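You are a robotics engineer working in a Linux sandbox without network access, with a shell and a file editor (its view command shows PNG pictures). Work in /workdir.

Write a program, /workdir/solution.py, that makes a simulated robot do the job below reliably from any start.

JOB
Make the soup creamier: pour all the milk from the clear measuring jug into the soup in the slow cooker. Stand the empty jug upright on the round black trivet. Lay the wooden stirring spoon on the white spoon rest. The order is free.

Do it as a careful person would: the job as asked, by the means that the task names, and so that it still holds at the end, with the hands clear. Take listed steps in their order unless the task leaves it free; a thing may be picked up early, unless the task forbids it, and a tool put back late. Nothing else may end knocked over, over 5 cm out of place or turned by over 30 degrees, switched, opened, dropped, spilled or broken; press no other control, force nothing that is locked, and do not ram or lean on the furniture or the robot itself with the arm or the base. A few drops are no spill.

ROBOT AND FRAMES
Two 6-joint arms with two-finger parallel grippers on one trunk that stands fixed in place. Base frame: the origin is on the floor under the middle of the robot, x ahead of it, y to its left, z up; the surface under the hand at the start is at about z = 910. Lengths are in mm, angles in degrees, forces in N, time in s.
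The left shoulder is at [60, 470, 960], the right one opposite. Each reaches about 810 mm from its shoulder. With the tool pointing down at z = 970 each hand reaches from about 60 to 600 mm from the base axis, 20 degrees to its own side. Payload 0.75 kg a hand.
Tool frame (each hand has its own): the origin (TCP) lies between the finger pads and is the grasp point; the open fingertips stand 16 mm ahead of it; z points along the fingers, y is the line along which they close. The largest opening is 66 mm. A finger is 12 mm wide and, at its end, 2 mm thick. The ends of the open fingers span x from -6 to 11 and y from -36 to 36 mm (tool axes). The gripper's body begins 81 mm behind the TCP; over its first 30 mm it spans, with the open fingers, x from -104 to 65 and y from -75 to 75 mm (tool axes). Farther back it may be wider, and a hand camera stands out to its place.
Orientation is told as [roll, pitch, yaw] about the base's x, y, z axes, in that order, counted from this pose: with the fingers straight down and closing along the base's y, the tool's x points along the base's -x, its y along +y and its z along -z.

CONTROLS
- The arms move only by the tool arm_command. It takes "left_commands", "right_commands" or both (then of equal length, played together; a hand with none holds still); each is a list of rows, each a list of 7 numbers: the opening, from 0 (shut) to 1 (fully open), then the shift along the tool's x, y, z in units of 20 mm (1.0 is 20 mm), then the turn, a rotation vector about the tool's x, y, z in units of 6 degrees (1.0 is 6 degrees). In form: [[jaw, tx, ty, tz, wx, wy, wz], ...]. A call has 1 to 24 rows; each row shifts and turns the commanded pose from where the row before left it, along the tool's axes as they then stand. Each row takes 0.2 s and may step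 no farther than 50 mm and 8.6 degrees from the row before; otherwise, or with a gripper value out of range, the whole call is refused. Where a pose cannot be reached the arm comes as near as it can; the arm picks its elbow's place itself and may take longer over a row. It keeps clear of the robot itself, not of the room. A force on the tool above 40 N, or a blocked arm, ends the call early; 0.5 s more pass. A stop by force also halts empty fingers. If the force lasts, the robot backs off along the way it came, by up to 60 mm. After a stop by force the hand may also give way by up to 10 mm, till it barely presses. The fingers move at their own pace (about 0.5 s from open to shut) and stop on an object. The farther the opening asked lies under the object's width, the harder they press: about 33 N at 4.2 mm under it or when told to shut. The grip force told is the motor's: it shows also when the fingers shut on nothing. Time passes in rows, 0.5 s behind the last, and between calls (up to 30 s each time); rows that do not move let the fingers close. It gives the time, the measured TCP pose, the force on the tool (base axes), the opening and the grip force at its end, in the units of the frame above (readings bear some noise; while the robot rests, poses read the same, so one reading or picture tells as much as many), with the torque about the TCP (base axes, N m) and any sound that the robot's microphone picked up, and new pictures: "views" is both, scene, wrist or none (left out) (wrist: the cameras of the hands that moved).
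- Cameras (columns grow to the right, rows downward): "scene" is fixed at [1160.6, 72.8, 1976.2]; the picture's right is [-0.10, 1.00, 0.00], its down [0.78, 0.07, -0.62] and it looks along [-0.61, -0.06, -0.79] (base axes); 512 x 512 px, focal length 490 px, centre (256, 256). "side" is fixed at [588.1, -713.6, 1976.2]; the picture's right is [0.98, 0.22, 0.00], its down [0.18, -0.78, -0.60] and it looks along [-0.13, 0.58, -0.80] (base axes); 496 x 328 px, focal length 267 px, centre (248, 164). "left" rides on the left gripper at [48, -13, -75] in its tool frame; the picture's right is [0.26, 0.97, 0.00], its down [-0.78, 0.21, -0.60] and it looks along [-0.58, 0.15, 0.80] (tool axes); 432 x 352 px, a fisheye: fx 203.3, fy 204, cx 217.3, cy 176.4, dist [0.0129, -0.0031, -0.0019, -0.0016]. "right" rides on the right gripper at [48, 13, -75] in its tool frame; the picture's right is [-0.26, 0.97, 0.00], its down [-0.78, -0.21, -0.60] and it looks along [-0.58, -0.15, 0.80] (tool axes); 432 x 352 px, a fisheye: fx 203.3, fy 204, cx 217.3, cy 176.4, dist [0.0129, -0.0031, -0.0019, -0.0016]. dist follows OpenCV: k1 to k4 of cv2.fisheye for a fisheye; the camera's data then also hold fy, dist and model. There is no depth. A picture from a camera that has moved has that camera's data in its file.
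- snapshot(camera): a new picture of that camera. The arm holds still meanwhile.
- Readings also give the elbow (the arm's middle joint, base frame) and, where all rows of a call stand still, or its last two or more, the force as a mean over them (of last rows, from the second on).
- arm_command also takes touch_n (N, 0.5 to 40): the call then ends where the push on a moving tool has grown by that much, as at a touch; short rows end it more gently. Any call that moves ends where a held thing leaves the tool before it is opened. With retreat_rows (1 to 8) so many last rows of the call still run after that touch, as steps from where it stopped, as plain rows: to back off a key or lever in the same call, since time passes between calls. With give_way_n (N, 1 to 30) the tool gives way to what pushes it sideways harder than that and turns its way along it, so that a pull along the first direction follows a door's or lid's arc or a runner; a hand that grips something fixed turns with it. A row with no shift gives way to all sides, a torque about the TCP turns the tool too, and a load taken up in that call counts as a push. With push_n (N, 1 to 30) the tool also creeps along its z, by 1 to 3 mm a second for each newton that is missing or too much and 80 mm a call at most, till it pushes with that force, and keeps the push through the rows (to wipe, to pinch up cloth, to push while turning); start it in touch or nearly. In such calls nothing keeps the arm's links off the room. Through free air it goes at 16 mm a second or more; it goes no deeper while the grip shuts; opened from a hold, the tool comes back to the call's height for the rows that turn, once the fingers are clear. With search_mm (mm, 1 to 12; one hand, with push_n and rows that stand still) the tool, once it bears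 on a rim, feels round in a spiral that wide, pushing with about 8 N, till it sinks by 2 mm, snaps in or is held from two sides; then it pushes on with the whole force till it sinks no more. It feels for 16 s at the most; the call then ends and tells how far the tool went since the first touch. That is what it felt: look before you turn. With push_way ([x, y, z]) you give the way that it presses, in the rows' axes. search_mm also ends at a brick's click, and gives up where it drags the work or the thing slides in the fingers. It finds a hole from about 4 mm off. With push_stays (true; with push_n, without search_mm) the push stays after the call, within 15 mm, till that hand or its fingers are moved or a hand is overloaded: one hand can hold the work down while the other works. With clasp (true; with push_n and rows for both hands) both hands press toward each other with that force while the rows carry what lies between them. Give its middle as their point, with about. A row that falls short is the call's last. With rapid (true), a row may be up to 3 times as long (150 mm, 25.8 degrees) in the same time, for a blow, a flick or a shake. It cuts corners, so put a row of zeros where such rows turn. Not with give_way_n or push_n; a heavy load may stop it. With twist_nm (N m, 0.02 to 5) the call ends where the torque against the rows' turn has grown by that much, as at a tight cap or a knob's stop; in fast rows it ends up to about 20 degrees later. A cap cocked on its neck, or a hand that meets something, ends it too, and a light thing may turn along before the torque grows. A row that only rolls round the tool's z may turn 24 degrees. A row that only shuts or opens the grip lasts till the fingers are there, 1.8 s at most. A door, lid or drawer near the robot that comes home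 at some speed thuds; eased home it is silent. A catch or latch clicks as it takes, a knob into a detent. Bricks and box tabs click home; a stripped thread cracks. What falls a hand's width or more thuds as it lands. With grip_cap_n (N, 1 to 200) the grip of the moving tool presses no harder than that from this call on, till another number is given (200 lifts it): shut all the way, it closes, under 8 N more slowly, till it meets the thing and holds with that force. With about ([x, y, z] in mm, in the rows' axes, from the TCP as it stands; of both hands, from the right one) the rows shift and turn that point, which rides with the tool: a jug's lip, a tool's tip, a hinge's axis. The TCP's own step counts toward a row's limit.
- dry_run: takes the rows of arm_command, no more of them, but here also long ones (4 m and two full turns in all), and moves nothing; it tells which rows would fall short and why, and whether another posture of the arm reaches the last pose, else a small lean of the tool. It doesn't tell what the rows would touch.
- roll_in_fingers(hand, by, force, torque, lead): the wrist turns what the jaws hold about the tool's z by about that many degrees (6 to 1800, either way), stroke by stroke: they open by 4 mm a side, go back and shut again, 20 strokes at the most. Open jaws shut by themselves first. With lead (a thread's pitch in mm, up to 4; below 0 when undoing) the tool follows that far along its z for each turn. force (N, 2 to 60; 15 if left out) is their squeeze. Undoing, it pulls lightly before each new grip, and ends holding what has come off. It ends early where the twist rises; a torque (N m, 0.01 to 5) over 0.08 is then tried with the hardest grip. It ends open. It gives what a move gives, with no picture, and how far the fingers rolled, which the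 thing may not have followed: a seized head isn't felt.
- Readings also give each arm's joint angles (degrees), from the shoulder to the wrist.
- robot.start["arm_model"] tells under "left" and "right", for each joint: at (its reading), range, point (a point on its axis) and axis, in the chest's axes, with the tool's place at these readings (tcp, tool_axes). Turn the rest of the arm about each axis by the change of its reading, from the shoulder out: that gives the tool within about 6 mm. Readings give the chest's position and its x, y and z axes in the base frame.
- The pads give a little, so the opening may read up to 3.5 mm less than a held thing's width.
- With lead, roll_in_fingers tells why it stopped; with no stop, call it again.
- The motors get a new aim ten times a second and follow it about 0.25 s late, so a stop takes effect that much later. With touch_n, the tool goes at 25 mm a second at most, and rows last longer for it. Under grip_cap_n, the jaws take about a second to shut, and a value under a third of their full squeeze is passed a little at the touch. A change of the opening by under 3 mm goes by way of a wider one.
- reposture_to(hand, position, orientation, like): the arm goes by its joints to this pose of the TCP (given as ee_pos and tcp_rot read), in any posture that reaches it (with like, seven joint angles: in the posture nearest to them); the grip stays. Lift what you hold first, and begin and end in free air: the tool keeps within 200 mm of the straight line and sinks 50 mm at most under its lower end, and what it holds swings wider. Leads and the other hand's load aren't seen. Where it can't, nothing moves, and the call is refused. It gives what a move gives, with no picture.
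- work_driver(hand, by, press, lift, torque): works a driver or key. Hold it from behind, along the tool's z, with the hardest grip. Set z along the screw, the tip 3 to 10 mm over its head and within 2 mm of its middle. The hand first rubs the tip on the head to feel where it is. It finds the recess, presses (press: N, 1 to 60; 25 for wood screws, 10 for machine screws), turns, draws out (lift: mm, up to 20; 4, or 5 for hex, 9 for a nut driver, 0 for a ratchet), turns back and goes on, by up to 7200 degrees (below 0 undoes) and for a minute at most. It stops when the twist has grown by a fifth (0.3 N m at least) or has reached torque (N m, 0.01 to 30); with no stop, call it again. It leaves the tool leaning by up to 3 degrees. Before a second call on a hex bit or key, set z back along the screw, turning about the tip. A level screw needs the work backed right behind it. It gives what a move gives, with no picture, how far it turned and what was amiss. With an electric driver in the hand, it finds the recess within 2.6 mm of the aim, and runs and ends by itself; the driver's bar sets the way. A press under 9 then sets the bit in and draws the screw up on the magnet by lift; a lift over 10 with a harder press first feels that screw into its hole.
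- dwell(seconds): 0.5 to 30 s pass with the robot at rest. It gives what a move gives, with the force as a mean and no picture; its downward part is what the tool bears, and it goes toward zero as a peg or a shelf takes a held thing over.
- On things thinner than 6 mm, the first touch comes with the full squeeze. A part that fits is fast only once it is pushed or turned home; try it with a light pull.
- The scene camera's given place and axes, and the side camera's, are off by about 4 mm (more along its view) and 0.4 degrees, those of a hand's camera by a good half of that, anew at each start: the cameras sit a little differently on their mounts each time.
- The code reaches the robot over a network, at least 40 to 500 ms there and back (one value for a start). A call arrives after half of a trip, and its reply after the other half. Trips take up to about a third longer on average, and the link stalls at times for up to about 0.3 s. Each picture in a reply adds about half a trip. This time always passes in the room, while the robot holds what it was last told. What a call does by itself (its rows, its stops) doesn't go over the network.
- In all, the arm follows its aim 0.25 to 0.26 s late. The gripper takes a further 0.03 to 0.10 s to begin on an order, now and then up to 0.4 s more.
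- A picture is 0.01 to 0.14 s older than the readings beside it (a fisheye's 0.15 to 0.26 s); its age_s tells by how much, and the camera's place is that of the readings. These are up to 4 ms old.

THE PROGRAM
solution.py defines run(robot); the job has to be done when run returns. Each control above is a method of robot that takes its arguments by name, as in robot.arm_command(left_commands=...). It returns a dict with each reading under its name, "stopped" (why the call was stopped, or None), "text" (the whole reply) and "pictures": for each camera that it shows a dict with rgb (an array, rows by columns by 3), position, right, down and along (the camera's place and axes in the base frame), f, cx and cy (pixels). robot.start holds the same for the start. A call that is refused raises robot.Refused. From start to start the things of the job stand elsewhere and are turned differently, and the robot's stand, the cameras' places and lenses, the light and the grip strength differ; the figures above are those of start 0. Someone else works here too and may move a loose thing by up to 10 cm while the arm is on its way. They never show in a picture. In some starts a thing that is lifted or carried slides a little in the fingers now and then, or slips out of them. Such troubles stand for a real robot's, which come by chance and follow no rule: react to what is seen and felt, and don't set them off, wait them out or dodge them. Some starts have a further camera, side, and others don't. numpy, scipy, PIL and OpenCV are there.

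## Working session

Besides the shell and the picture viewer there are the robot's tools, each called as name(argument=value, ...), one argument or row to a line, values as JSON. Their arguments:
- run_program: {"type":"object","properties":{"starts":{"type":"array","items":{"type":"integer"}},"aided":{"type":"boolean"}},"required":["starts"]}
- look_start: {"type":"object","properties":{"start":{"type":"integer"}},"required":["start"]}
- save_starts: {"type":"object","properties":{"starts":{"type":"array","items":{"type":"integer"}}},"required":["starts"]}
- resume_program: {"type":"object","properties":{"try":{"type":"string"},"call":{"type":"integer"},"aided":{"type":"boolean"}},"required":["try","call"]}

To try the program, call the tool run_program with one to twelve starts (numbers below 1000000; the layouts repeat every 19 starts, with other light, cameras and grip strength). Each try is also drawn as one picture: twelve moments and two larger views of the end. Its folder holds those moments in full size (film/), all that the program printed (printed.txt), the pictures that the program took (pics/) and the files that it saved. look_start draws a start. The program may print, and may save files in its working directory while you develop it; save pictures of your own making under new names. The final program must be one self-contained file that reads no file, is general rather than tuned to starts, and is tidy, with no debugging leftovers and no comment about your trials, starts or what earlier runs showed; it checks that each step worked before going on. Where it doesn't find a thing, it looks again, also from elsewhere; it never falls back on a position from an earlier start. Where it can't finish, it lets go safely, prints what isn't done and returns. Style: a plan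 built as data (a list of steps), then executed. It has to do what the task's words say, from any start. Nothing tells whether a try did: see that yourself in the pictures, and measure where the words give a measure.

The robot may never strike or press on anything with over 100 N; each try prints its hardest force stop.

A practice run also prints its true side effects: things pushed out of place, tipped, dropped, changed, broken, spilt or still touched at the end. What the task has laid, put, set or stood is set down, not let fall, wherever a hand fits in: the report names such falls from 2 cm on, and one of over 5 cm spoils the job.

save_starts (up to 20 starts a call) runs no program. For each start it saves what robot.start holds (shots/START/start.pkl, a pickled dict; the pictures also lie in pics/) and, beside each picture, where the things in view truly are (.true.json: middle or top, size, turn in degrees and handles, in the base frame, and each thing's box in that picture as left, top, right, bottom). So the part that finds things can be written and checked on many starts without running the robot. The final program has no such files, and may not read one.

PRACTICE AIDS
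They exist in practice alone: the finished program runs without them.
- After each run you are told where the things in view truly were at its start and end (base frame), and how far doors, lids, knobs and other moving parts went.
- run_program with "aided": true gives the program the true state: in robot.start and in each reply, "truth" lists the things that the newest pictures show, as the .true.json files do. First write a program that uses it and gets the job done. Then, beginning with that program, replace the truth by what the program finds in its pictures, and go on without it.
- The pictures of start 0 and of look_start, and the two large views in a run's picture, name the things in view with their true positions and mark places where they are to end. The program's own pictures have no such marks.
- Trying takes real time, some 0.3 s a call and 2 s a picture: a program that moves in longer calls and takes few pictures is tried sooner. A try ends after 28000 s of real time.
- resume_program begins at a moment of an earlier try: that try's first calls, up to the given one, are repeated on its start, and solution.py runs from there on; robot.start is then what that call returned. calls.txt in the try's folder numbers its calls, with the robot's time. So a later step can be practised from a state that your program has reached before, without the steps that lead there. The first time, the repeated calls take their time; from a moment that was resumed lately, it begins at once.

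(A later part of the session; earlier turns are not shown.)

```bash
cd /workdir && cat src/a_geom.py src/b_vision.py
```

```text
import re
from dataclasses import dataclass
from functools import cached_property
from typing import Callable

import cv2
import numpy as np
from scipy import fft
from scipy.spatial.transform import Rotation

TABLE = 910.0


# ---------------------------------------------------------------- poses (4 x 4; mm, degrees)

def shift(x=0.0, y=0.0, z=0.0):
    pose = np.eye(4)
    pose[:3, 3] = x, y, z
    return pose


def turn(x=0.0, y=0.0, z=0.0):
    """The pose that a rotation vector gives."""
    pose = np.eye(4)
    pose[:3, :3] = cv2.Rodrigues(np.radians([x, y, z]))[0]
    return pose


def place(pose):
    return pose[:3, 3]


def yaw_of(pose):
    return heading(pose[:3, 0])


def tilt_of(pose):
    return np.degrees(np.arccos(np.clip(pose[2, 2], -1, 1)))


def heading(vector):
    return np.degrees(np.arctan2(vector[1], vector[0]))


def wrap(angle):
    return (angle + 180) % 360 - 180


def carry(pose, points):
    return np.asarray(points, float) @ pose[:3, :3].T + pose[:3, 3]


def inverse(pose):
    return np.linalg.inv(pose)


def rotation_vector(matrix):
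    return Rotation.from_matrix(matrix[:3, :3]).as_rotvec(degrees=True)


def nudged(pose, change):
    """The pose shifted by change[:3] and turned about its own origin by change[3:], in base axes."""
    return shift(*(place(pose) + change[:3])) @ turn(*change[3:]) @ shift(*-place(pose)) @ pose


def difference(pose, start):
    """The change that nudges start into pose."""
    return np.r_[place(pose) - place(start), rotation_vector(pose[:3, :3] @ start[:3, :3].T)]


def distance(a, b):
    return np.linalg.norm(place(a) - place(b))


def flat_distance(a, b):
    return np.linalg.norm(place(a)[:2] - place(b)[:2])


def pointing(yaw, dip):
    """Tool axes with the fingers heading at yaw and dipping below the level, the camera underneath."""
    return turn(z=yaw) @ turn(y=dip + 90)


def facing(tool):
    """The yaw that pointing() would take for this tool pose."""
    return wrap(heading(tool[:3, 1]) - 90)


def levelled(pose):
    return shift(*place(pose)) @ turn(z=yaw_of(pose))


def unit(vectors):
    return vectors / (np.linalg.norm(vectors, axis=-1, keepdims=True) + 1e-9)


def way_out(point, pose, span, clearance):
    """The level shift that takes a point to a clearance from the span of a pose's x axis."""
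    along = np.clip(carry(inverse(pose), point)[0], *span)
    away = (point - carry(pose, (along, 0, 0))) * (1, 1, 0)
    return unit(away) * max(0.0, clearance - np.linalg.norm(away))


# ---------------------------------------------------------------- pictures

LENS_CIRCLE = 1.08      # radians from a fisheye's axis that hold picture
FINGER = np.array([(14, -3, 5), (5, -3, 5), (-19, 4, -60), (-14, 4, -75), (28, 4, -48), (29, 22, -47),
                   (29, 22, -60), (23, 25, -75), (-14, 25, -75)], float)


class View:
    """A picture with its camera, and which of its pixels show the room."""

    def __init__(self, picture, tool=None, opening=None):
        self.lens = picture
        self.rgb = np.asarray(picture["rgb"], np.float32)
        self.eye = np.asarray(picture["position"], float)
        self.axes = np.array([picture["right"], picture["down"], picture["along"]], float)
        self.on_hand = tool is not None
        self.shown = np.zeros(self.rgb.shape[:2], np.float32)
        self.shown[3:-3, 3:-3] = 1
        if self.on_hand:
            rows, columns = np.indices(self.shown.shape)
            self.shown[np.hypot(columns - picture["cx"], rows - picture["cy"]) > LENS_CIRCLE * picture["f"]] = 0
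            for side in (-1, 1):
                self.hide(carry(tool, (FINGER + (0, opening / 2, 0)) * (1, side, 1)))

    def project(self, points):
        x, y, z = np.moveaxis((points - self.eye) @ self.axes.T, -1, 0)
        lens = self.lens
        if lens.get("model") == "fisheye":
            radius = np.hypot(x, y) + 1e-9
            angle = np.arctan2(radius, z)
            scale = angle * np.polyval([*lens["dist"][::-1], 1], np.minimum(angle, 1.4) ** 2) / radius
        else:
            scale = 1 / np.maximum(z, 1)
        return np.stack([lens["cx"] + lens["f"] * scale * x, lens["cy"] + lens.get("fy", lens["f"]) * scale * y], -1)

    def hide(self, corners):
        """Rule out the pixels that a convex body covers."""
        hull = cv2.convexHull(np.int32(np.round(self.project(corners))))
        cv2.fillConvexPoly(self.shown, hull, 0)
        cv2.polylines(self.shown, [hull], True, 0, 7)

    @cached_property
    def smooth(self):
        return cv2.GaussianBlur(self.rgb, (0, 0), 0.7)

    @cached_property
    def edges(self):
        return edge_directions(self.smooth, self.white)

    def edge_along(self, pixels, normals):
        """At each pixel, how well an edge with that normal shows, from -1 to 1."""
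        return (sample(self.edges, pixels) * doubled(normals)).sum(-1) * sample(self.shown, pixels)

    @cached_property
    def white(self):
        """The colour of white things on the table in this picture."""
        rgb, shown = self.from_above(TABLE, TABLE_AREA, 10.0)
        pixels = rgb[shown > 0.5] if (shown > 0.5).sum() > 200 else self.rgb.reshape(-1, 3)
        level = pixels.min(1)
        return np.maximum(pixels[level >= np.percentile(level, 92)].mean(0), 100)

    def from_above(self, height, area, pitch):
        """The picture laid flat on a level plane; rows run along y and columns along x."""
        x, y = np.meshgrid(np.arange(area[0], area[1], pitch), np.arange(area[2], area[3], pitch))
        pixels = self.project(np.stack([x, y, np.full_like(x, height)], -1))
        return sample(self.smooth, pixels), sample(self.shown, pixels)


def sample(image, pixels):
    return cv2.remap(image, np.ascontiguousarray(pixels, np.float32), None, cv2.INTER_LINEAR)


def edge_directions(rgb, white):
    """Per pixel, the direction across its edge as a doubled angle, of length 1 where the edge is clear."""
    dx, dy = (cv2.Sobel(rgb, -1, *order, scale=1 / 8) for order in ((1, 0), (0, 1)))
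    xx, yy, xy = (cv2.GaussianBlur(part.mean(2), (0, 0), 0.7) for part in (dx * dx, dy * dy, dx * dy))
    faint = float(0.012 * white.mean()) ** 2
    return np.dstack([xx - yy, 2 * xy]) / (xx + yy + faint)[..., None]


def doubled(normals):
    x, y = normals[..., 0], normals[..., 1]
    return np.stack([x * x - y * y, 2 * x * y], -1)


def across(tangents):
    return unit(tangents[..., ::-1] * (1, -1))


# ---------------------------------------------------------------- the shapes of the things

TABLE_AREA = (150.0, 950.0, -800.0, 620.0)

JUG_HEIGHT, JUG_FOOT, JUG_MOUTH, SPOUT = 145.0, 50.0, 60.0, 12.0
HANDLE_THICKNESS, HANDLE_WIDTH = 10.6, 21.6
HANDLE_LINE = [(93, 36), (95.6, 115), (94.4, 121.3), (90.7, 126.9), (85, 130.6), (78.5, 131.8), (63, 131.8)]
CROCK_HEIGHT, CROCK_OPENING, CROCK_OUTSIDE = 217.0, (139.0, 108.0), (172.0, 140.0)
TRIVET_HEIGHT, TRIVET_RADIUS = 19.0, 90.0
SPOON_PROFILE = [(-164.5, 2), (-160, 8), (-153, 12.8), (-143, 13.6), (-36, 11.2), (24, 9.9), (51, 10.3), (60, 14.2),
                 (73, 21.5), (85, 27), (102, 31.6), (121, 33.5), (138, 32.2), (153, 27.3), (160, 19), (164.5, 7)]
REST_PROFILE = [(-109, 6), (-103.5, 17), (-91, 22.7), (-17, 24), (-1.5, 35.5), (16, 43.5), (44, 47.5), (70, 44.5),
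                (88, 36), (100, 25), (109, 10)]


@dataclass(frozen=True)
class Shape:
    """How a thing looks, in its own frame: origin on the table, x along the thing."""
    name: str
    outline: Callable       # the eye's place -> the lines that show as edges
    level_lines: list       # those of them that are level and the same from everywhere
    patch: list             # level rings that bound a part of known colour
    colour: Callable        # white-balanced pixels -> how well each fits that colour, 0 to 1
    yaws: range
    sure: float = 0.72      # the least merit that counts as a find
    has_handle: bool = False


def oval(a, b, z, count=48):
    angles = np.linspace(0, 2 * np.pi, count + 1)
    return np.c_[a * np.cos(angles), b * np.sin(angles), np.full(count + 1, z)]


def evenly(line, step):
    line = np.asarray(line, float)
    length = np.r_[0, np.cumsum(np.linalg.norm(np.diff(line, axis=0), axis=1))]
    marks = np.linspace(0, length[-1], max(3, int(length[-1] / step) + 1))
    return np.stack([np.interp(marks, length, column) for column in line.T], -1)


def mirrored(profile, z):
    half = np.c_[profile, np.full(len(profile), z)]
    return evenly(np.vstack([half, half[::-1] * (1, -1, 1), half[:1]]), 7)


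def ramp(value, zero, one):
    return np.clip((value - zero) / (one - zero), 0, 1)


def saturation(rgb):
    return 1 - rgb.min(-1) / (rgb.max(-1) + 0.02)


def white_glaze(rgb):
    return ramp(rgb.min(-1), 0.5, 0.75) * ramp(saturation(rgb), 0.35, 0.2)


def milk_white(rgb):
    return ramp(rgb.min(-1), 0.2, 0.35) * ramp(saturation(rgb), 0.4, 0.25)


def cast_iron(rgb):
    return ramp(rgb.max(-1), 0.75, 0.5) * ramp(saturation(rgb), 0.5, 0.3)


def light_wood(rgb):
    return ramp(rgb[..., 1], 0.22, 0.36) * ramp(1 - rgb[..., 2] / (rgb[..., 0] + 0.02), 0.15, 0.35)


def jug_rim():
    rim = oval(1, 1, JUG_HEIGHT, 60)
    from_spout = np.arctan2(rim[:, 1], -rim[:, 0])
    rim[:, :2] *= (JUG_MOUTH + SPOUT * np.exp(-(from_spout / 0.3) ** 2))[:, None]
    return rim


RIM = jug_rim()
HANDLE = evenly([(x, 0, z) for x, z in HANDLE_LINE], 4.5)


def handle_outline(eye):
    def skin(directions):
        return (directions * HANDLE_THICKNESS + np.tanh(5 * directions) * (0, HANDLE_WIDTH - HANDLE_THICKNESS, 0)) / 2
    sight = unit(HANDLE - eye)
    out = unit(np.cross(np.gradient(HANDLE, axis=0), sight))
    angles = np.radians(np.linspace(20, 160, 9))[:, None]
    round_end = np.cos(angles) * out[0] + np.sin(angles) * np.cross(out[0], sight[0])
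    return [HANDLE + skin(out), HANDLE - skin(out), HANDLE[0] + skin(round_end)]


def jug_outline(eye):
    taper = (JUG_MOUTH - JUG_FOOT) / JUG_HEIGHT
    half = np.arccos(np.clip((JUG_FOOT + taper * eye[2]) / (np.hypot(*eye[:2]) + 1e-9), -1, 0.99))
    front = np.radians(heading(eye)) + half * np.linspace(-1, 1, 21)
    lines = [RIM, np.c_[JUG_FOOT * np.cos(front), JUG_FOOT * np.sin(front), np.ones(21)]]
    heights = np.linspace(6, 105, 15)
    for angle in front[[0, -1]]:
        radii = JUG_FOOT + taper * heights
        lines.append(np.c_[radii * np.cos(angle), radii * np.sin(angle), heights])
    return lines + handle_outline(eye)


def flat_shape(name, lines, *looks):
    return Shape(name, lambda eye: lines, lines, *looks)


def jug_shape(level):
    radius = JUG_FOOT - 2.5 + (JUG_MOUTH - JUG_FOOT) * level / JUG_HEIGHT
    milk = oval(radius, radius, level, 52)
    return Shape("measuring jug", lambda eye: jug_outline(eye) + [milk], [oval(JUG_MOUTH, JUG_MOUTH, JUG_HEIGHT), milk],
                 [oval(42, 42, level)], milk_white, range(1), sure=0.55, has_handle=True)


FULL_JUG, EMPTY_JUG = jug_shape(28.4), jug_shape(3.0)
CROCK = flat_shape("slow cooker", [oval(*CROCK_OPENING, CROCK_HEIGHT - 9, 72), oval(*CROCK_OUTSIDE, CROCK_HEIGHT - 6, 72)],
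                   [oval(166, 134, CROCK_HEIGHT - 6), oval(146, 115, CROCK_HEIGHT - 6)], white_glaze, range(0, 180, 6), 0.6)
TRIVET = flat_shape("trivet", [oval(89, 89, TRIVET_HEIGHT - 3, 72)],
                    [oval(88, 88, TRIVET_HEIGHT - 3), oval(78, 78, TRIVET_HEIGHT - 3)], cast_iron, range(1), 0.6)
SPOON = flat_shape("wooden spoon", [mirrored(SPOON_PROFILE, 6)], [mirrored(SPOON_PROFILE, 6)], light_wood, range(0, 360, 3))
REST = flat_shape("spoon rest", [mirrored(REST_PROFILE, 22)], [mirrored(REST_PROFILE, 22)], white_glaze, range(0, 360, 4))


# ---------------------------------------------------------------- finding a shape in a picture

@dataclass
class Sighting:
    pose: np.ndarray
    shown: float        # the share of the outline that lies in view
    matched: float      # the share of the whole outline that lies on edges of the picture
    colour: float

    @property
    def merit(self):
        """How sure a find this is, from 0 to 1; most of the thing has to be in view."""
        return self.matched / max(self.shown, 0.6) * min(1.0, self.colour / 0.6)

    @property
    def fit(self):
        """How well the part in view fits, from 0 to 1."""
        return self.matched / max(self.shown, 0.25)


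def trace(view, outline, pose):
    """The outline's points in the thing's frame, and their pixels and normals in the picture."""
    lines = outline(carry(inverse(pose), view.eye))
    points = np.vstack(lines)
    tangents = unit(np.vstack([np.gradient(line, axis=0) for line in lines]))
    pixels = view.project(carry(pose, points))
    return points, pixels, across(view.project(carry(pose, points + tangents)) - pixels)


def nearest_edges(view, pixels, normals, reach):
    """Along each normal, the offset of the likeliest edge and how clear it is (0 to 1)."""
    steps = np.arange(-reach - 1, reach + 1.01, 0.5)
    probes = pixels[:, None] + normals[:, None] * steps[:, None]
    beside = across(normals)[:, None] * 1.3
    profile = sum(sample(view.smooth, probes + side * beside) for side in (-1, 0, 1)) / 3
    slope = np.sqrt(((profile[:, 2:] - profile[:, :-2]) ** 2).mean(2))
    before, here, after = slope[:, :-2], slope[:, 1:-1], slope[:, 2:]
    steps, probes = steps[2:-2], probes[:, 2:-2]
    clear = ramp(view.edge_along(probes, normals[:, None]), 0.05, 0.5) * (here > before) * (here >= after)
    rank = clear * here ** 0.4 * np.exp(-(steps / reach) ** 2)
    best = np.arange(len(pixels)), rank.argmax(1)
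    peak = (after[best] - before[best]) / (2 * here[best] - before[best] - after[best] + 1e-6)
    return steps[best[1]] + 0.25 * np.clip(peak, -1, 1), clear[best]


def polish(view, shape, pose, prior, spread):
    """Pull the pose onto the picture's edges; it is held to the prior by the spread of its six parts."""
    probes = 0.1 * np.eye(6)
    for reach in (6, 5, 4, 3, 2.5, 2, 2):
        points, pixels, normals = trace(view, shape.outline, pose)
        offsets, clear = nearest_edges(view, pixels, normals, reach)
        slopes = np.stack([((view.project(carry(nudged(pose, probe), points)) - pixels) * normals).sum(1) / 0.1
                           for probe in probes], 1)
        astray, change, noise = difference(pose, prior), np.zeros(6), reach / 3
        for _ in range(4):
            weights = clear / (noise ** 2 + (offsets - slopes @ change) ** 2) / 2
            change = np.linalg.solve(slopes.T * weights @ slopes + np.diag(spread ** -2),
                                     slopes.T * weights @ offsets - astray / spread ** 2)
        pose = nudged(pose, change)
    return judge(view, shape, pose)


def judge(view, shape, pose):
    _, pixels, normals = trace(view, shape.outline, pose)
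    offsets, clear = nearest_edges(view, pixels, normals, 2.5)
    shown = sample(view.shown, pixels[None])[0]
    mask, half = patch_mask(shape, 0, 4.0)
    inside = np.c_[(columns - half) * 4.0, (rows - half) * 4.0, np.full(len(rows), shape.patch[0][0, 2])]
    spots = view.project(carry(pose, inside))[None]
    seen = sample(view.shown, spots)
    colour = (shape.colour(sample(view.smooth, spots) / view.white) * seen).sum() / (seen.sum() + 1)
    return Sighting(pose, shown.mean(), (clear * ramp(np.abs(offsets), 1.8, 0.8)).mean(), colour)


def patch_mask(shape, yaw, pitch):
    half = int(np.linalg.norm(shape.patch[0][:, :2], axis=1).max() / pitch) + 1
    mask = np.zeros((2 * half + 1,) * 2, np.float32)
    cv2.fillPoly(mask, [np.int32(np.round(carry(turn(z=yaw), ring)[:, :2] / pitch)) + half for ring in shape.patch], 1)
    return mask, half


def line_kernel(line, yaw, pitch):
    line = carry(turn(z=yaw), evenly(line, pitch))[:, :2]
    half = int(np.abs(line).max() / pitch) + 2
    kernel = np.zeros((2 * half + 1, 2 * half + 1, 2), np.float32)
    columns, rows = (np.int32(np.round(line / pitch)) + half).T
    np.add.at(kernel, (rows, columns), doubled(across(np.gradient(line, axis=0))) / len(line))
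    return kernel


def candidates(view, shape, area, floor, count=4, pitch=4.0):
    """The level poses in the area at which the shape's level lines and colour fit best."""
    rgb, shown = view.from_above(floor + shape.patch[0][0, 2], area, pitch)
    size = [fft.next_fast_len(int(n + 180 / pitch), True) for n in shown.shape]
    tint = fft.rfft2(np.float32((shape.colour(rgb / view.white) - 0.5) * shown), size)
    fields = []
    for line in shape.level_lines:
        rgb, shown = view.from_above(floor + line[0, 2], area, pitch)
        inside = cv2.erode(shown, np.ones((3, 3), np.uint8))
        fields += [fft.rfft2(part * inside, size) for part in cv2.split(edge_directions(rgb, view.white))]

    def correlate(spectra, kernels):
        product = 0
        for spectrum, kernel in zip(spectra, kernels):
            padded = np.zeros(size, np.float32)
            span = np.arange(len(kernel)) - len(kernel) // 2
            padded[np.ix_(-span, -span)] = kernel
            product = product + spectrum * fft.rfft2(padded)
        return fft.irfft2(product, size)[:shown.shape[0], :shown.shape[1]]

    scores = []
    for yaw in shape.yaws:
        lines = [part for line in shape.level_lines for part in cv2.split(line_kernel(line, yaw, pitch))]
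        mask, _ = patch_mask(shape, yaw, pitch)
        scores.append(correlate(fields, lines) * (0.5 + correlate([tint], [mask / mask.sum()])))
    score, which = np.max(scores, 0), np.argmax(scores, 0)
    for _ in range(count):
        row, column = np.unravel_index(score.argmax(), score.shape)
        yield shift(area[0] + column * pitch, area[2] + row * pitch, floor) @ turn(z=shape.yaws[which[row, column]])
        cv2.circle(score, (int(column), int(row)), int(25 / pitch), -1, -1)


def handle_turns(view, pose):
    """The jug's pose turned about its axis to the two yaws at which handle and spout fit best."""
    def outline(eye):
        return handle_outline(eye) + [RIM[22:39]]
    poses = [pose @ turn(z=yaw) for yaw in range(0, 360, 3)]
    traces = [trace(view, outline, turned) for turned in poses]
    score = view.edge_along(np.array([t[1] for t in traces]), np.array([t[2] for t in traces])).mean(1)
    first = score.argmax()
    score[np.abs(wrap(3 * (np.arange(len(poses)) - first))) < 20] = -1
    return [poses[first], poses[score.argmax()]]


def spread_of(view):
    """How far a level thing may seem out of place and tilted, given how well the camera's pose is known."""
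    return np.array([30, 30, 10, 3, 3, 30.0] if view.on_hand else [30, 30, 4, 0.4, 0.4, 30.0])


def around(pose, mm):
    x, y, _ = place(pose)
    return x - mm, x + mm, y - mm, y + mm


def search(view, shape, area=TABLE_AREA, floor=TABLE):
    """The best sighting of the shape standing anywhere in the area."""
    found, spread = [], spread_of(view)
    for pose in candidates(view, shape, area, floor):
        if shape.has_handle:
            round_body = flat_shape(shape.name, shape.level_lines, shape.patch, shape.colour, shape.yaws)
            body = polish(view, round_body, pose, pose, spread).pose
            found += [polish(view, shape, turned, shift(*place(pose)) @ turn(z=yaw_of(turned)), spread)
                      for turned in handle_turns(view, body)]
        else:
            found.append(polish(view, shape, pose, pose, spread))
    return max(found, key=lambda sighting: sighting.merit)


def track(view, shape, guess, reach=(30, 30, 18), spread=None):
    """The best sighting of the shape within reach of a guessed pose."""
    moves = np.stack(np.meshgrid(*(np.arange(-r, r + 1, 3.0) for r in reach)), -1).reshape(-1, 3)
    points, _, normals = trace(view, shape.outline, guess)
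    score = view.edge_along(view.project(carry(guess, points[::2]) + moves[:, None]), normals[::2]).mean(1)
    found = []
    for _ in range(3):
        move = moves[score.argmax()]
        found.append(polish(view, shape, shift(*move) @ guess, guess, np.array(spread or spread_of(view), float)))
        score[np.linalg.norm(moves - move, axis=1) < 10] = -1
    return max(found, key=lambda sighting: sighting.matched)


def spot(view, shape, guess):
    """The shape's pose at a guess, where it may be half hidden, or wherever it has been pushed from there; else None."""
    near = track(view, shape, guess)
    if near.fit > 0.8 and near.shown > 0.4 and near.colour > 0.4:
        return near.pose
    best = max(near, search(view, shape, around(guess, 300), place(guess)[2]), key=lambda sighting: sighting.merit)
    return best.pose if best.merit > shape.sure else None


def hide_spoon(view, spoon):
    for part in (SPOON_PROFILE[:7], SPOON_PROFILE[6:]):
        view.hide(carry(spoon, np.vstack([mirrored(part, 2), mirrored(part, 10)])))
```

```bash
cd /workdir && cat build.sh dev/log.py dev/mk.py dev/sub.py dev/ov.py; ls runs dev
```

```text
#!/bin/sh
cd /workdir; cat src/a_geom.py src/b_vision.py src/c_arm.py src/d_job.py > solution.py
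[ "$1" = log ] && cat dev/log.py >> solution.py
python3 -c "import solution" && wc -l solution.py; rm -rf __pycache__


# ======== development logging
import pickle, time, builtins
def print(*a):
    with open('log.txt','a') as f: builtins.print(*a,file=f)
    if not str(a[0]).startswith((' ','==')) or 'MOVED' in a[0] or 'SOUND' in a[0]: builtins.print(*[str(x)[:170] for x in a])
np.set_printoptions(suppress=True,precision=1,linewidth=220)
_T={}; _pic=[0]
def _P(p): return np.r_[place(p),yaw_of(p),rotation_vector(p[:3,:3]@levelled(p)[:3,:3].T)[:2]]
_NAMES={'slow cooker':'stoneware crock'}
def _true(name):
    o=_T.get(_NAMES.get(name,name))
    if not o: return ''
    P=shift(*o['centre'])@turn(z=o['yaw'])
    if 'jug' in name: P=P@shift(x=-14)
    return 'true %s yaw %s tilt %s z %s'%(place(P),o['yaw'],o['tilt'],o['foot_top_z'])
def _wrap(name):
    f=globals()[name]
    def g(view,shape,*a,**k):
        _d[0]+=1; r=f(view,shape,*a,**k); _d[0]-=1
        if _d[0]==0:
            print('   #%d %s %s %s'%(view.n,view.cam,name,shape.name+(' (empty)' if shape is EMPTY_JUG else '')),_P(r.pose),'merit %.2f fit %.2f shown %.2f col %.2f'%(r.merit,r.fit,r.shown,r.colour),_true(shape.name))
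            _LOG.append(dict(n=view.n,cam=view.cam,fn=name,shape=shape.name,empty=shape is EMPTY_JUG,args=a,pose=r.pose,merit=r.merit,fit=r.fit,shown=r.shown,tool=view.tool,opening=view.opening,truth=dict(_T))); pickle.dump(_LOG,open('log.pkl','wb'))
        return r
    globals()[name]=g
_d=[0]; _LOG=[]; _last=['']
for _n in('search','track'): _wrap(_n)
_vi=View.__init__
def _init(self,picture,tool=None,opening=None): _vi(self,picture,tool,opening); self.n=_pic[0]; self.cam=_last[0]; self.tool=tool; self.opening=opening
View.__init__=_init
def _show(a,tag):
    r=a.reading;h=a.side
    print('   %s %s t %.0f'%(h,tag,r['time']),place(a.pose),'err',difference(a.pose,a.aim)[:3],'F',r[h+'_force'],'tw %.2f'%(np.dot(r[h+'_torque'],a.pose[:3,2])),'gf',r[h+'_gripper_force'],'w',a.width,'q',np.delete(r[h+'_joint angles'],2).round(0),r.get('stopped') or '',_true(a.load.name) if a.load else '',r.get('sound') or '')
_low=[False]
_play=Arm.play
def _p(self,poses):
    try: _play(self,poses)
    finally:
        if 'out of reach' in self.reading['text']: print('   SHORT',[l for l in self.reading['text'].split('\n') if 'out of reach' in l])
        if len(poses)>5 or _low[0] or self.reading.get('stopped'): _show(self,'lower' if _low[0] else 'move')
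Arm.play=_p
_lower=Arm.lower
def _l(self,h):
    print('   lower to %.1f'%h); _low[0]=True
    try: return _lower(self,h)
    finally: _low[0]=False
Arm.lower=_l
_attempt=attempt
def attempt(job,*steps):
    def named(s):
        def g(job): print('==',s.__name__); s(job)
        g.__name__=s.__name__; return g
    return _attempt(job,*map(named,steps))
_J=[]
_ji=Job.__init__
def _jinit(s,r): _ji(s,r); _J.append(s)
Job.__init__=_jinit
def _held(n): return any(a.load and a.load.name==n for j in _J for a in(j.left,j.right))
class _R:
    def __init__(s,r): s.r=r; s.start=r.start; s.Refused=r.Refused; s.note(r.start)
    def note(s,o):
        t=o.get('truth') or []
        for x in t:
            old=_T.get(x['name'])
            if old and x['name'] in('measuring jug','stoneware crock','trivet','wooden spoon','spoon rest') and not _held(x['name']) and np.hypot(*np.subtract(x['centre'],old['centre'])[:2])>12: print('   MOVED',x['name'],old['centre'],old['yaw'],'->',x['centre'],x['yaw'],'t',o.get('time'))
            if x['name'] in('measuring jug','stoneware crock','trivet','wooden spoon','spoon rest'): _T[x['name']]=x
        if 'text' in o:
            for l in o['text'].split('\n'):
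                if any(k in l.lower() for k in('sound','thud','heard','click')): print('   SOUND',l)
        return o
    def snapshot(s,camera): _pic[0]+=1; _last[0]=camera; return s.note(s.r.snapshot(camera=camera))
    def arm_command(s,**k): return s.note(s.r.arm_command(**k))
    def reposture_to(s,**k): print('   REPOSTURE',k); return s.note(s.r.reposture_to(**k))
_run=run
def run(robot): _run(_R(robot))
_grasp=grasp
def grasp(arm,*a):
    try: _grasp(arm,*a)
    finally: _show(arm,'grasped')
_release=release
def release(arm,o):
    n=arm.load.name; b=_true(n); _release(arm,o); _show(arm,'released'); print('     ',b); arm.look(); print('     ',_true(n))
# mk.py "{start: scenario}" -> builds a scenario solution.py
import sys,pickle,hashlib,numpy as np,subprocess
sc=eval(sys.argv[1]); sig={}
for i in sc:
    d=pickle.load(open(f'/workdir/shots/{i}/start.pkl','rb')); sig[hashlib.md5(np.round(d['pictures']['scene']['position'],1).tobytes()).hexdigest()[:8]]=i
assert len(sig)==len(sc)
subprocess.run(['/workdir/build.sh','log'])
open('/workdir/solution.py','a').write('\nSCENARIOS=%r\n_SIG=%r\n'%(sc,sig)+open('/workdir/dev/scen.py').read())
def sub(path, old, new):
    s=open(path).read(); assert s.count(old)==1,(path,old,s.count(old)); open(path,'w').write(s.replace(old,new))
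# overlay logged sightings: ov.py run n n n ...
import sys,pickle,glob,json,os; sys.path.insert(0,'/workdir')
import importlib.util
from PIL import Image
src=''.join(open('/workdir/src/'+f).read() for f in('a_geom.py','b_vision.py','c_arm.py','d_job.py')); exec(src)
np.set_printoptions(suppress=True,precision=1,linewidth=200)
SH={s.name:s for s in(FULL_JUG,CROCK,TRIVET,SPOON,REST)}
def pics(run): return [f for f in sorted(glob.glob(f'/workdir/runs/{run}/pics/*.png'),key=lambda f:int(os.path.basename(f).split('_')[0])) if not os.path.basename(f).startswith('000')]
def picture(f):
    d=json.load(open(f[:-4]+'.json')); d['rgb']=np.array(Image.open(f).convert('RGB')); return d
def log(run): return pickle.load(open(f'/workdir/runs/{run}/log.pkl','rb'))
def view_of(run,e): return View(picture(pics(run)[e['n']-1]),e['tool'],e['opening'])
def shape_of(e): return EMPTY_JUG if e['empty'] else SH[e['shape']]
def draw(view,items,sc=2,text=''):
    im=cv2.resize(np.uint8(view.rgb*(0.6+0.4*view.shown[...,None])),None,fx=sc,fy=sc,interpolation=cv2.INTER_CUBIC)
    for k,(sh,pose) in enumerate(items):
        _,px,_=trace(view,sh.outline,pose)
        for p in px: cv2.circle(im,tuple(np.int32((p+.5)*sc).tolist()),1,[(255,0,0),(0,255,0),(0,128,255)][k%3],-1)
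    cv2.putText(im,text,(4,16),0,0.55,(255,255,0),1); return im
def sheet(ims,cols=2):
    h=max(i.shape[0] for i in ims);w=max(i.shape[1] for i in ims); W=np.zeros((h*((len(ims)+cols-1)//cols),w*cols,3),np.uint8)
    for k,i in enumerate(ims): W[k//cols*h:k//cols*h+i.shape[0],k%cols*w:k%cols*w+i.shape[1]]=i
    Image.fromarray(W).save('/workdir/dev/c.png')
if __name__=='__main__':
    run=sys.argv[1]; L=log(run); ims=[]
    for n in map(int,sys.argv[2:]):
        es=[e for e in L if e['n']==n]; ims.append(draw(view_of(run,es[0]),[(shape_of(e),e['pose']) for e in es],text='%d '%n+' '.join('%.2f'%e['merit'] for e in es)))
    sheet(ims)
dev:
base.py
c.png
crop.py
dbg.py
e1.py
e2.py
e3.py
e4.py
e5.py
e6.py
grid.py
hfit.py
hfit2.py
inhand.py
inhand2.py
jugfit0.py
jugfit1.py
k2.py
kin.py
lib.py
log.py
log_base.py
log_inhand.py
m0.png
m12.png
m16.png
m4.png
m8.png
mk.py
mont.py
ov.py
scen.py
sub.py
summ.py
t1.py
t2.py
t3.py
t4.py
t5.pkl
t5.py
t6.py
t7.py
vis.py

runs:
002_start0
003_start2
007_start0
008_start0
008_start7
009_start5
009_start7
010_start5
010_start7
011_start5
011_start7
012_start1
012_start10
012_start17
012_start3
012_start5
012_start7
013_start0
014_start1
014_start16
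014_start3
014_start5
014_start8
014_start9
015_start11
015_start12
015_start13
015_start2
015_start4
015_start6
016_start13
016_start5
017_start26
017_start29
017_start33
017_start34
017_start36
017_start37
017_start38
017_start39
018_start40
018_start41
018_start42
018_start43
018_start48
019_start39
019_start40
019_start42
019_start43
019_start44
```

```bash
cd /workdir && cat dev/scen.py; grep -n -A22 "lower to" runs/019_start40/log.txt | cut -c1-150 | grep -E "lower|==|grasped|released" | head -120
```

```text
# ======== development scenarios
import os, hashlib
_run2=run
def _which(robot):
    return SCENARIOS.get(_SIG.get(hashlib.md5(np.round(robot.start['pictures']['scene']['position'],1).tobytes()).hexdigest()[:8]),{})
def run(robot):
    sc=_which(robot); print('SCENARIO',sc)
    R=_R(robot)
    if sc.get('noside'): R.start=dict(R.start,pictures={k:v for k,v in R.start['pictures'].items() if k!='side'})
    job=Job(R)
    if 'spoon' in sc:
        dx,dy,dyaw=sc['spoon']
        attempt(job,measure_rest,pick_up_spoon)
        if job.right.load:
            job.right.load.origin=nudged(job.right.load.origin,np.array([dx,dy,0,0,0,dyaw])); attempt(job,put_spoon_back,park)
    if 'jug' in sc:
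        dx,dy,dyaw=sc['jug']
        attempt(job,find_crock,pick_up_jug,lift_jug)
        if job.left.load:
            job.left.load.origin=nudged(job.left.load.origin,np.array([dx,dy,0,0,0,dyaw])); attempt(job,put_jug_back,park)
    job.seen.clear(); print('PREPARED',_true('measuring jug'),_true('wooden spoon'))
    if 'late' in sc:
        f=Job.find; todo=dict(sc['late'])
        def find(self,arm,shape,vp):
            p=f(self,arm,shape,vp)
            if shape.name in todo:
                dx,dy,dyaw=todo.pop(shape.name); p=self.seen[shape.name]=nudged(p,np.array([dx,dy,0,0,0,dyaw]))
            return p
        Job.find=find
    plan=PLAN
    if sc.get('redo'):
        def once(c):
            st=[True]
            def check(job):
                c.check(job)
                if st[0]: st[0]=False; raise Trouble('forced redo')
            check.__name__=c.check.__name__
            import dataclasses; return dataclasses.replace(c,check=check)
        plan=[once(c) for c in PLAN]
    if sc.get('shut'):
        globals()['SHUT']=11.0
    if 'blind' in sc:
        fs=Job.fixed_sightings
        Job.fixed_sightings=lambda self,shape: {} if shape.name in sc['blind'] else fs(self,shape)
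    if 'only' in sc: plan=[plan[sc['only']]]
    for c in plan: print('RESULT',carry_out(job,c),c.words)
21:   lower to 930.1
22-   right lower t 40 [ 406.7 -317.5  967. ] err [ 2.7 -0.6 -5.9] F [11.3, 5.9, 2.4] tw -0.02 gf 0.1 w 42.1 q [ 24.   6. 101.   0.  73. 112.]   
23-   right lower t 41 [ 406.7 -317.9  964.5] err [ 2.7 -1.  -4.4] F [8.6, 4.2, 2.5] tw 0.01 gf 0.1 w 42.1 q [ 24.   6. 101.   0.  72. 112.]   
24-   right lower t 41 [ 406.  -317.7  961.2] err [ 2.  -0.8 -3.7] F [10.7, 4.9, 3.4] tw -0.02 gf 0.1 w 42.1 q [ 24.   6. 102.   0.  72. 112.]   
25-   right lower t 42 [ 405.9 -318.1  958.7] err [ 1.9 -1.2 -2.2] F [9.6, 3.0, 3.4] tw -0.02 gf 0.2 w 42.1 q [ 24.   6. 102.   0.  71. 112.]   
26-   right lower t 43 [ 405.8 -318.   956.4] err [ 1.8 -1.1 -0.5] F [6.5, 2.1, 5.5] tw 0.01 gf 0.0 w 42.1 q [ 24.   6. 103.   0.  70. 112.]   
27-   right lower t 44 [ 405.2 -318.2  953.6] err [ 1.2 -1.3  0.7] F [7.5, 2.6, 4.6] tw -0.02 gf 0.1 w 42.1 q [ 24.   6. 104.   0.  69. 112.]   
28-   right lower t 45 [ 405.2 -318.2  950.7] err [ 1.2 -1.3  1.8] F [4.4, 1.7, 5.4] tw 0.00 gf 0.1 w 42.1 q [ 24.   6. 104.   0.  68. 112.]   
29-   right lower t 45 [ 405.3 -317.9  948.6] err [ 1.3 -1.   3.7] F [2.8, 0.9, 5.3] tw 0.00 gf 0.0 w 42.1 q [ 24.   6. 104.   0.  68. 112.]   
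30-   right lower t 46 [ 405.7 -317.6  945. ] err [ 1.7 -0.7  4.1] F [3.0, 0.4, 6.2] tw -0.02 gf 0.1 w 42.1 q [ 24.   6. 105.   0.  67. 112.]   
31-   right lower t 47 [ 406.  -318.   941.3] err [ 2.  -1.1  4.4] F [2.4, 0.8, 4.6] tw -0.02 gf 0.0 w 42.1 q [ 24.   6. 105.   0.  66. 112.]   
32-   right lower t 48 [ 405.5 -318.   937.2] err [ 1.5 -1.1  4.3] F [1.8, 1.8, 6.7] tw 0.01 gf 0.1 w 42.1 q [ 24.   7. 106.   0.  66. 112.]   
33-   right lower t 48 [ 405.9 -318.2  932.6] err [ 1.9 -1.3  3.7] F [2.1, 0.9, 6.1] tw -0.01 gf 0.1 w 42.1 q [ 24.   7. 106.   0.  65. 112.]   
34-   right lower t 49 [ 406.3 -317.5  928.7] err [ 2.3 -0.6  3.8] F [2.4, 0.1, 6.2] tw 0.03 gf 0.1 w 42.1 q [ 24.   7. 107.   0.  64. 112.]   
35-   right lower t 50 [ 406.3 -317.8  926.7] err [ 2.3 -0.9  5.8] F [4.8, 0.9, 13.3] tw 0.05 gf 0.0 w 41.7 q [ 24.   7. 107.   0.  64. 112.]   
36-   right lower t 51 [ 407.4 -317.   926.6] err [ 3.4 -0.1  9.7] F [5.9, 0.9, 20.1] tw 0.09 gf 0.1 w 41.3 q [ 24.   7. 107.   0.  63. 112.]   
37-   right lower t 52 [ 405.5 -317.7  926.9] err [ 1.5 -0.8  2. ] F [-6.5, -3.3, 0.6] tw 0.03 gf 1.1 w 42.0 q [ 24.   7. 107.   0.  64. 112.]   
39-   right grasped t 55 [ 404.2 -318.   926.8] err [ 0.2 -1.1  1.9] F [-8.8, -4.7, -0.5] tw 0.06 gf 31.7 w 22.1 q [ 24.   7. 107.   0.  64. 112.]  tr
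41-== lay_spoon
46:   lower to 943.0
47-   right lower t 73 [ 513.8 -435.4  974. ] err [ 0.5 -0.7  2.3] F [5.3, -0.2, 5.3] tw 0.03 gf 31.5 w 22.1 q [  4.  20.  79.   0.  81. -79.]  true [
48-   right lower t 73 [ 514.4 -435.6  971.6] err [ 1.1 -0.9  3.9] F [4.3, 0.7, 5.8] tw 0.05 gf 31.5 w 22.1 q [  4.  20.  80.   0.  80. -79.]  true [ 
49-   right lower t 74 [ 513.9 -435.4  968. ] err [ 0.6 -0.7  4.3] F [1.5, -0.3, 5.7] tw 0.01 gf 32.6 w 22.1 q [  4.  20.  80.   0.  79. -79.]  true [
50-   right lower t 75 [ 514.1 -435.7  964.2] err [ 0.8 -1.   4.5] F [2.7, -0.4, 4.5] tw 0.02 gf 31.9 w 22.1 q [  4.  20.  81.   0.  78. -79.]  true [
51-   right lower t 76 [ 513.6 -435.6  959.6] err [ 0.3 -0.9  3.9] F [3.1, -0.4, 6.2] tw 0.04 gf 31.9 w 22.1 q [  4.  20.  82.   0.  78. -79.]  true [
52-   right lower t 76 [ 514.1 -435.6  956.8] err [ 0.8 -0.9  5.1] F [3.3, -0.1, 6.1] tw 0.02 gf 31.8 w 22.1 q [  4.  20.  82.   0.  77. -79.]  true [
53-   right lower t 77 [ 513.9 -435.8  953.5] err [ 0.6 -1.1  5.8] F [3.6, 0.1, 5.4] tw 0.02 gf 32.4 w 21.9 q [  4.  20.  82.   0.  76. -79.]  true [ 
54-   right lower t 78 [ 513.8 -435.8  948.2] err [ 0.5 -1.1  4.5] F [3.4, -0.1, 6.2] tw -0.00 gf 32.2 w 21.8 q [  4.  21.  83.   0.  76. -79.]  true 
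55-   right lower t 79 [ 514.  -435.9  944.6] err [ 0.7 -1.2  4.9] F [7.6, 0.6, 7.7] tw 0.05 gf 32.1 w 21.7 q [  4.  21.  84.   0.  75. -79.]  true [ 
56-   right lower t 80 [ 514.6 -435.8  943.8] err [ 1.3 -1.1  8.1] F [7.4, 0.5, 14.8] tw 0.06 gf 32.0 w 21.8 q [  4.  21.  84.   0.  74. -79.]  true [
57-   right lower t 81 [ 513.2 -436.   944.7] err [-0.1 -1.3  1. ] F [-9.5, -0.6, -1.9] tw -0.05 gf 31.8 w 21.8 q [  4.  21.  84.   0.  75. -79.]  tru
58-   right released t 82 [ 511.8 -436.6  943.8] err [-1.5 -1.9  0.1] F [-12.2, -1.4, -1.7] tw -0.05 gf 0.1 w 31.6 q [  4.  21.  84.  -0.  75. -79.]  
62-== check_spoon
67-== draw_back
130:   lower to 944.8
131-   right lower t 216 [ 513.8 -439.4  983.1] err [ -0.3   1.5 -19.3] F [13.1, 1.2, 0.4] tw 0.01 gf 0.1 w 33.1 q [  4.  20.  78.   0.  82. -79.]   
132-   right lower t 216 [ 514.7 -439.2  981.3] err [  0.6   1.7 -17.1] F [19.7, 2.4, 3.7] tw 0.05 gf 0.0 w 33.1 q [  4.  20.  78.   0.  82. -79.]   
133-   right lower t 217 [ 514.4 -439.6  978.2] err [  0.3   1.3 -16.2] F [18.6, 1.5, 3.7] tw 0.05 gf 0.0 w 33.1 q [  4.  20.  79.   0.  81. -79.]   
134-   right lower t 218 [ 513.7 -439.9  974.1] err [ -0.4   1.  -16.3] F [19.2, 1.9, 2.5] tw 0.03 gf 0.1 w 33.1 q [  4.  20.  80.   0.  80. -79.]   
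135-   right lower t 219 [ 514.1 -439.9  971.8] err [ -0.    1.  -14.6] F [17.4, 1.2, 3.3] tw -0.01 gf 0.2 w 33.1 q [  4.  20.  80.   0.  80. -79.]   
136-   right lower t 220 [ 513.7 -440.2  968.8] err [ -0.4   0.7 -13.6] F [15.9, 1.1, 3.9] tw 0.01 gf 0.0 w 33.1 q [  4.  20.  81.   0.  79. -79.]   
137-   right lower t 220 [ 514.2 -440.4  966.1] err [  0.1   0.5 -12.3] F [14.1, 1.0, 4.2] tw 0.02 gf 0.0 w 33.1 q [  4.  20.  81.   0.  78. -79.]   
138-   right lower t 221 [ 513.2 -440.5  961.8] err [ -0.9   0.4 -12.6] F [14.1, 2.3, 3.7] tw 0.01 gf 0.1 w 33.1 q [  4.  20.  82.   0.  78. -79.]   
139-   right lower t 222 [ 513.5 -440.9  960. ] err [ -0.6   0.  -10.4] F [13.0, 1.8, 3.2] tw -0.00 gf 0.0 w 33.1 q [  4.  20.  82.   0.  77. -79.]   
140-   right lower t 223 [ 513.7 -441.2  956.5] err [-0.4 -0.3 -9.9] F [12.0, 1.8, 4.2] tw -0.04 gf 0.0 w 33.1 q [  4.  20.  83.   0.  76. -80.]   
141-   right lower t 224 [ 513.9 -441.2  954.4] err [-0.2 -0.3 -8. ] F [9.9, 0.8, 4.1] tw -0.01 gf 0.0 w 33.1 q [  4.  20.  83.   0.  75. -80.]   
142-   right lower t 224 [ 513.3 -441.1  950.6] err [-0.8 -0.2 -7.8] F [10.2, 1.6, 3.5] tw 0.01 gf 0.1 w 33.1 q [  4.  20.  84.   0.  74. -80.]   
143-   right lower t 225 [ 513.6 -441.2  948.6] err [-0.5 -0.3 -5.8] F [7.4, 0.9, 5.1] tw 0.01 gf 0.0 w 33.1 q [  4.  20.  85.   0.  74. -80.]   
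144-   right lower t 226 [ 514.2 -441.2  946.5] err [ 0.1 -0.3 -3.9] F [5.7, 0.3, 5.6] tw -0.01 gf 0.2 w 33.1 q [  4.  20.  85.   0.  73. -80.]   
145-   right lower t 227 [ 511.8 -441.   946.3] err [ -2.3  -0.1 -12.1] F [-9.1, -1.2, -4.3] tw 0.02 gf 0.0 w 33.1 q [  4.  20.  85.   0.  74. -80.]  
148-   right grasped t 231 [ 513.  -440.4  952.5] err [0. 0. 0.] F [-8.0, -1.3, -3.8] tw -0.04 gf 24.1 w 0.0 q [  4.  19.  85.   0.  74. -80.] stopped
150-== draw_back
171:   lower to 942.3
172-   right lower t 277 [ 509.3 -441.5  979. ] err [ 0.6 -0.2 -3.3] F [13.8, 0.7, 4.0] tw -0.01 gf 0.1 w 33.0 q [  4.  19.  80.   0.  80. -83.]   
173-   right lower t 277 [ 509.7 -441.4  976.3] err [ 1.  -0.1 -2. ] F [14.0, 0.6, 4.4] tw -0.01 gf 0.1 w 33.0 q [  4.  19.  81.   0.  80. -83.]   
174-   right lower t 278 [ 509.7 -441.4  974. ] err [ 1.  -0.1 -0.3] F [10.6, 0.4, 5.3] tw -0.05 gf 0.0 w 33.0 q [  4.  19.  81.   0.  79. -83.]   
175-   right lower t 279 [ 509.5 -441.5  970.9] err [ 0.8 -0.2  0.6] F [9.8, 1.4, 5.6] tw -0.00 gf 0.1 w 33.0 q [  4.  19.  82.   0.  78. -83.]   
176-   right lower t 280 [ 509.7 -441.4  968.1] err [ 1.  -0.1  1.8] F [9.6, -0.5, 5.4] tw -0.07 gf 0.1 w 33.0 q [  4.  19.  82.   0.  78. -83.]   
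177-   right lower t 280 [ 509.5 -441.2  964.6] err [0.8 0.1 2.3] F [8.0, 0.3, 6.1] tw -0.02 gf 0.0 w 33.0 q [  4.  19.  83.   0.  77. -83.]   
178-   right lower t 281 [ 509.3 -441.3  961.1] err [0.6 0.  2.8] F [7.4, 0.2, 6.0] tw -0.03 gf 0.0 w 33.0 q [  4.  19.  84.   0.  76. -83.]   
179-   right lower t 282 [ 508.7 -441.4  958.8] err [-0.  -0.1  4.5] F [7.5, -0.6, 6.1] tw -0.03 gf 0.1 w 33.0 q [  4.  19.  84.   0.  76. -83.]   
180-   right lower t 283 [ 509.9 -441.4  957.4] err [ 1.2 -0.1  7.1] F [4.3, -0.7, 6.1] tw -0.01 gf 0.1 w 33.0 q [  4.  19.  84.   0.  75. -83.]   
181-   right lower t 284 [ 509.5 -441.4  953.4] err [ 0.8 -0.1  7.1] F [3.6, -0.3, 6.3] tw -0.02 gf 0.0 w 33.0 q [  4.  19.  85.   0.  74. -83.]   
182-   right lower t 284 [ 509.3 -441.4  949.8] err [ 0.6 -0.1  7.5] F [3.4, -0.4, 6.5] tw -0.00 gf 0.0 w 33.0 q [  4.  19.  86.   0.  74. -83.]   
183-   right lower t 285 [ 509.3 -441.5  946.1] err [ 0.6 -0.2  7.8] F [3.0, 0.2, 5.8] tw -0.01 gf 0.0 w 33.0 q [  4.  19.  86.   0.  73. -83.]   
184-   right lower t 286 [ 509.2 -441.4  942.1] err [ 0.5 -0.1  7.8] F [3.6, -0.1, 6.5] tw -0.00 gf 0.0 w 33.0 q [  4.  19.  87.   0.  72. -83.]   
185-   right lower t 287 [ 509.7 -441.4  938.2] err [ 1.  -0.1  7.9] F [2.7, 0.0, 7.0] tw -0.01 gf 0.1 w 33.0 q [  4.  20.  87.   0.  72. -83.]   
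186-   right lower t 288 [ 509.9 -441.3  936.5] err [ 1.2  0.  10.2] F [9.8, -0.4, 14.1] tw 0.04 gf 0.7 w 33.0 q [  4.  20.  87.   0.  71. -83.]   
187-   right lower t 288 [ 510.1 -441.4  936.3] err [ 1.4 -0.1 14. ] F [7.3, 0.2, 18.2] tw 0.05 gf 0.8 w 33.0 q [  4.  19.  87.   0.  71. -83.]   
188-   right lower t 289 [ 509.9 -441.3  936.7] err [1.2 0.  6.4] F [1.6, 0.3, 6.3] tw 0.01 gf 0.4 w 33.0 q [  4.  19.  87.   0.  71. -83.]   
190-   right grasped t 293 [ 509.1 -441.4  936.9] err [ 0.4 -0.1  6.6] F [-7.1, -1.2, 1.0] tw 0.01 gf 31.9 w 21.1 q [  4.  19.  87.   0.  71. -83.]  t
192-== lay_spoon
196:   lower to 943.0
197-   right lower t 306 [ 511.7 -437.   976.7] err [-1.5  0.4  3.9] F [0.0, -0.6, 2.5] tw -0.01 gf 31.8 w 21.1 q [  4.  19.  80.   0.  81. -82.]  tru
198-   right lower t 307 [ 513.1 -436.8  975.9] err [-0.1  0.6  7.1] F [3.4, 0.2, 5.9] tw 0.02 gf 32.8 w 21.1 q [  4.  19.  80.   0.  80. -82.]  true 
199-   right lower t 307 [ 513.  -437.1  972.1] err [-0.2  0.3  7.3] F [2.6, 0.1, 6.4] tw -0.03 gf 32.2 w 21.1 q [  4.  20.  80.   0.  80. -82.]  true
200-   right lower t 308 [ 513.2 -436.8  968.4] err [0.  0.6 7.6] F [3.4, -1.0, 6.6] tw 0.01 gf 31.9 w 21.1 q [  4.  20.  81.   0.  79. -82.]  true [ 
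201-   right lower t 309 [ 512.7 -436.8  964.3] err [-0.5  0.6  7.5] F [3.9, -0.3, 6.4] tw -0.02 gf 32.5 w 21.1 q [  4.  20.  82.   0.  78. -82.]  tru
202-   right lower t 310 [ 513.4 -436.8  960.6] err [0.2 0.6 7.8] F [3.2, 0.5, 6.6] tw 0.01 gf 32.4 w 21.1 q [  4.  20.  82.   0.  78. -82.]  true [ 5
203-   right lower t 311 [ 513.2 -437.1  956. ] err [0.  0.3 7.2] F [4.8, 0.8, 6.5] tw 0.04 gf 31.6 w 21.1 q [  4.  20.  82.   0.  77. -82.]  true [ 5
204-   right lower t 311 [ 514.  -436.8  952.5] err [0.8 0.6 7.7] F [3.5, 0.8, 6.2] tw -0.01 gf 32.3 w 21.1 q [  4.  20.  83.   0.  76. -82.]  true [ 
205-   right lower t 312 [ 514.2 -437.   948.7] err [1.  0.4 7.9] F [2.6, -0.1, 5.8] tw -0.01 gf 31.5 w 21.1 q [  4.  21.  83.   0.  76. -82.]  true [
206-   right lower t 313 [ 513.8 -436.9  944. ] err [0.6 0.5 7.2] F [3.1, -1.0, 5.5] tw 0.00 gf 32.0 w 21.1 q [  4.  21.  84.   0.  75. -82.]  true [ 
207-   right lower t 314 [ 513.4 -437.   940.9] err [0.2 0.4 8.1] F [3.5, 0.5, 5.6] tw 0.04 gf 32.3 w 21.1 q [  4.  21.  84.   0.  74. -82.]  true [ 5
208-   right lower t 314 [ 514.1 -436.9  936.5] err [0.9 0.5 7.7] F [3.8, -0.6, 7.5] tw 0.04 gf 31.8 w 21.1 q [  4.  21.  85.   0.  73. -82.]  true [ 
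209-   right lower t 315 [ 514.4 -436.9  936.1] err [ 1.2  0.5 11.3] F [11.3, -0.1, 15.1] tw 0.06 gf 31.9 w 21.1 q [  4.  21.  85.   0.  73. -82.]  tr
210-   right lower t 316 [ 514.7 -437.2  936. ] err [ 1.5  0.2 15.2] F [8.4, -0.3, 19.0] tw 0.07 gf 31.8 w 21.1 q [  4.  21.  85.   0.  73. -82.]  tru
211-   right lower t 317 [ 514.4 -437.2  936.3] err [1.2 0.2 7.5] F [0.6, -0.1, 7.7] tw 0.04 gf 32.0 w 21.1 q [  4.  21.  85.   0.  73. -82.]  true [ 
212-   right released t 318 [ 514.3 -437.2  936.3] err [1.1 0.2 7.5] F [1.4, -1.2, 5.5] tw 0.06 gf 0.2 w 31.1 q [  4.  21.  85.   0.  73. -82.]   
216-== check_spoon
```

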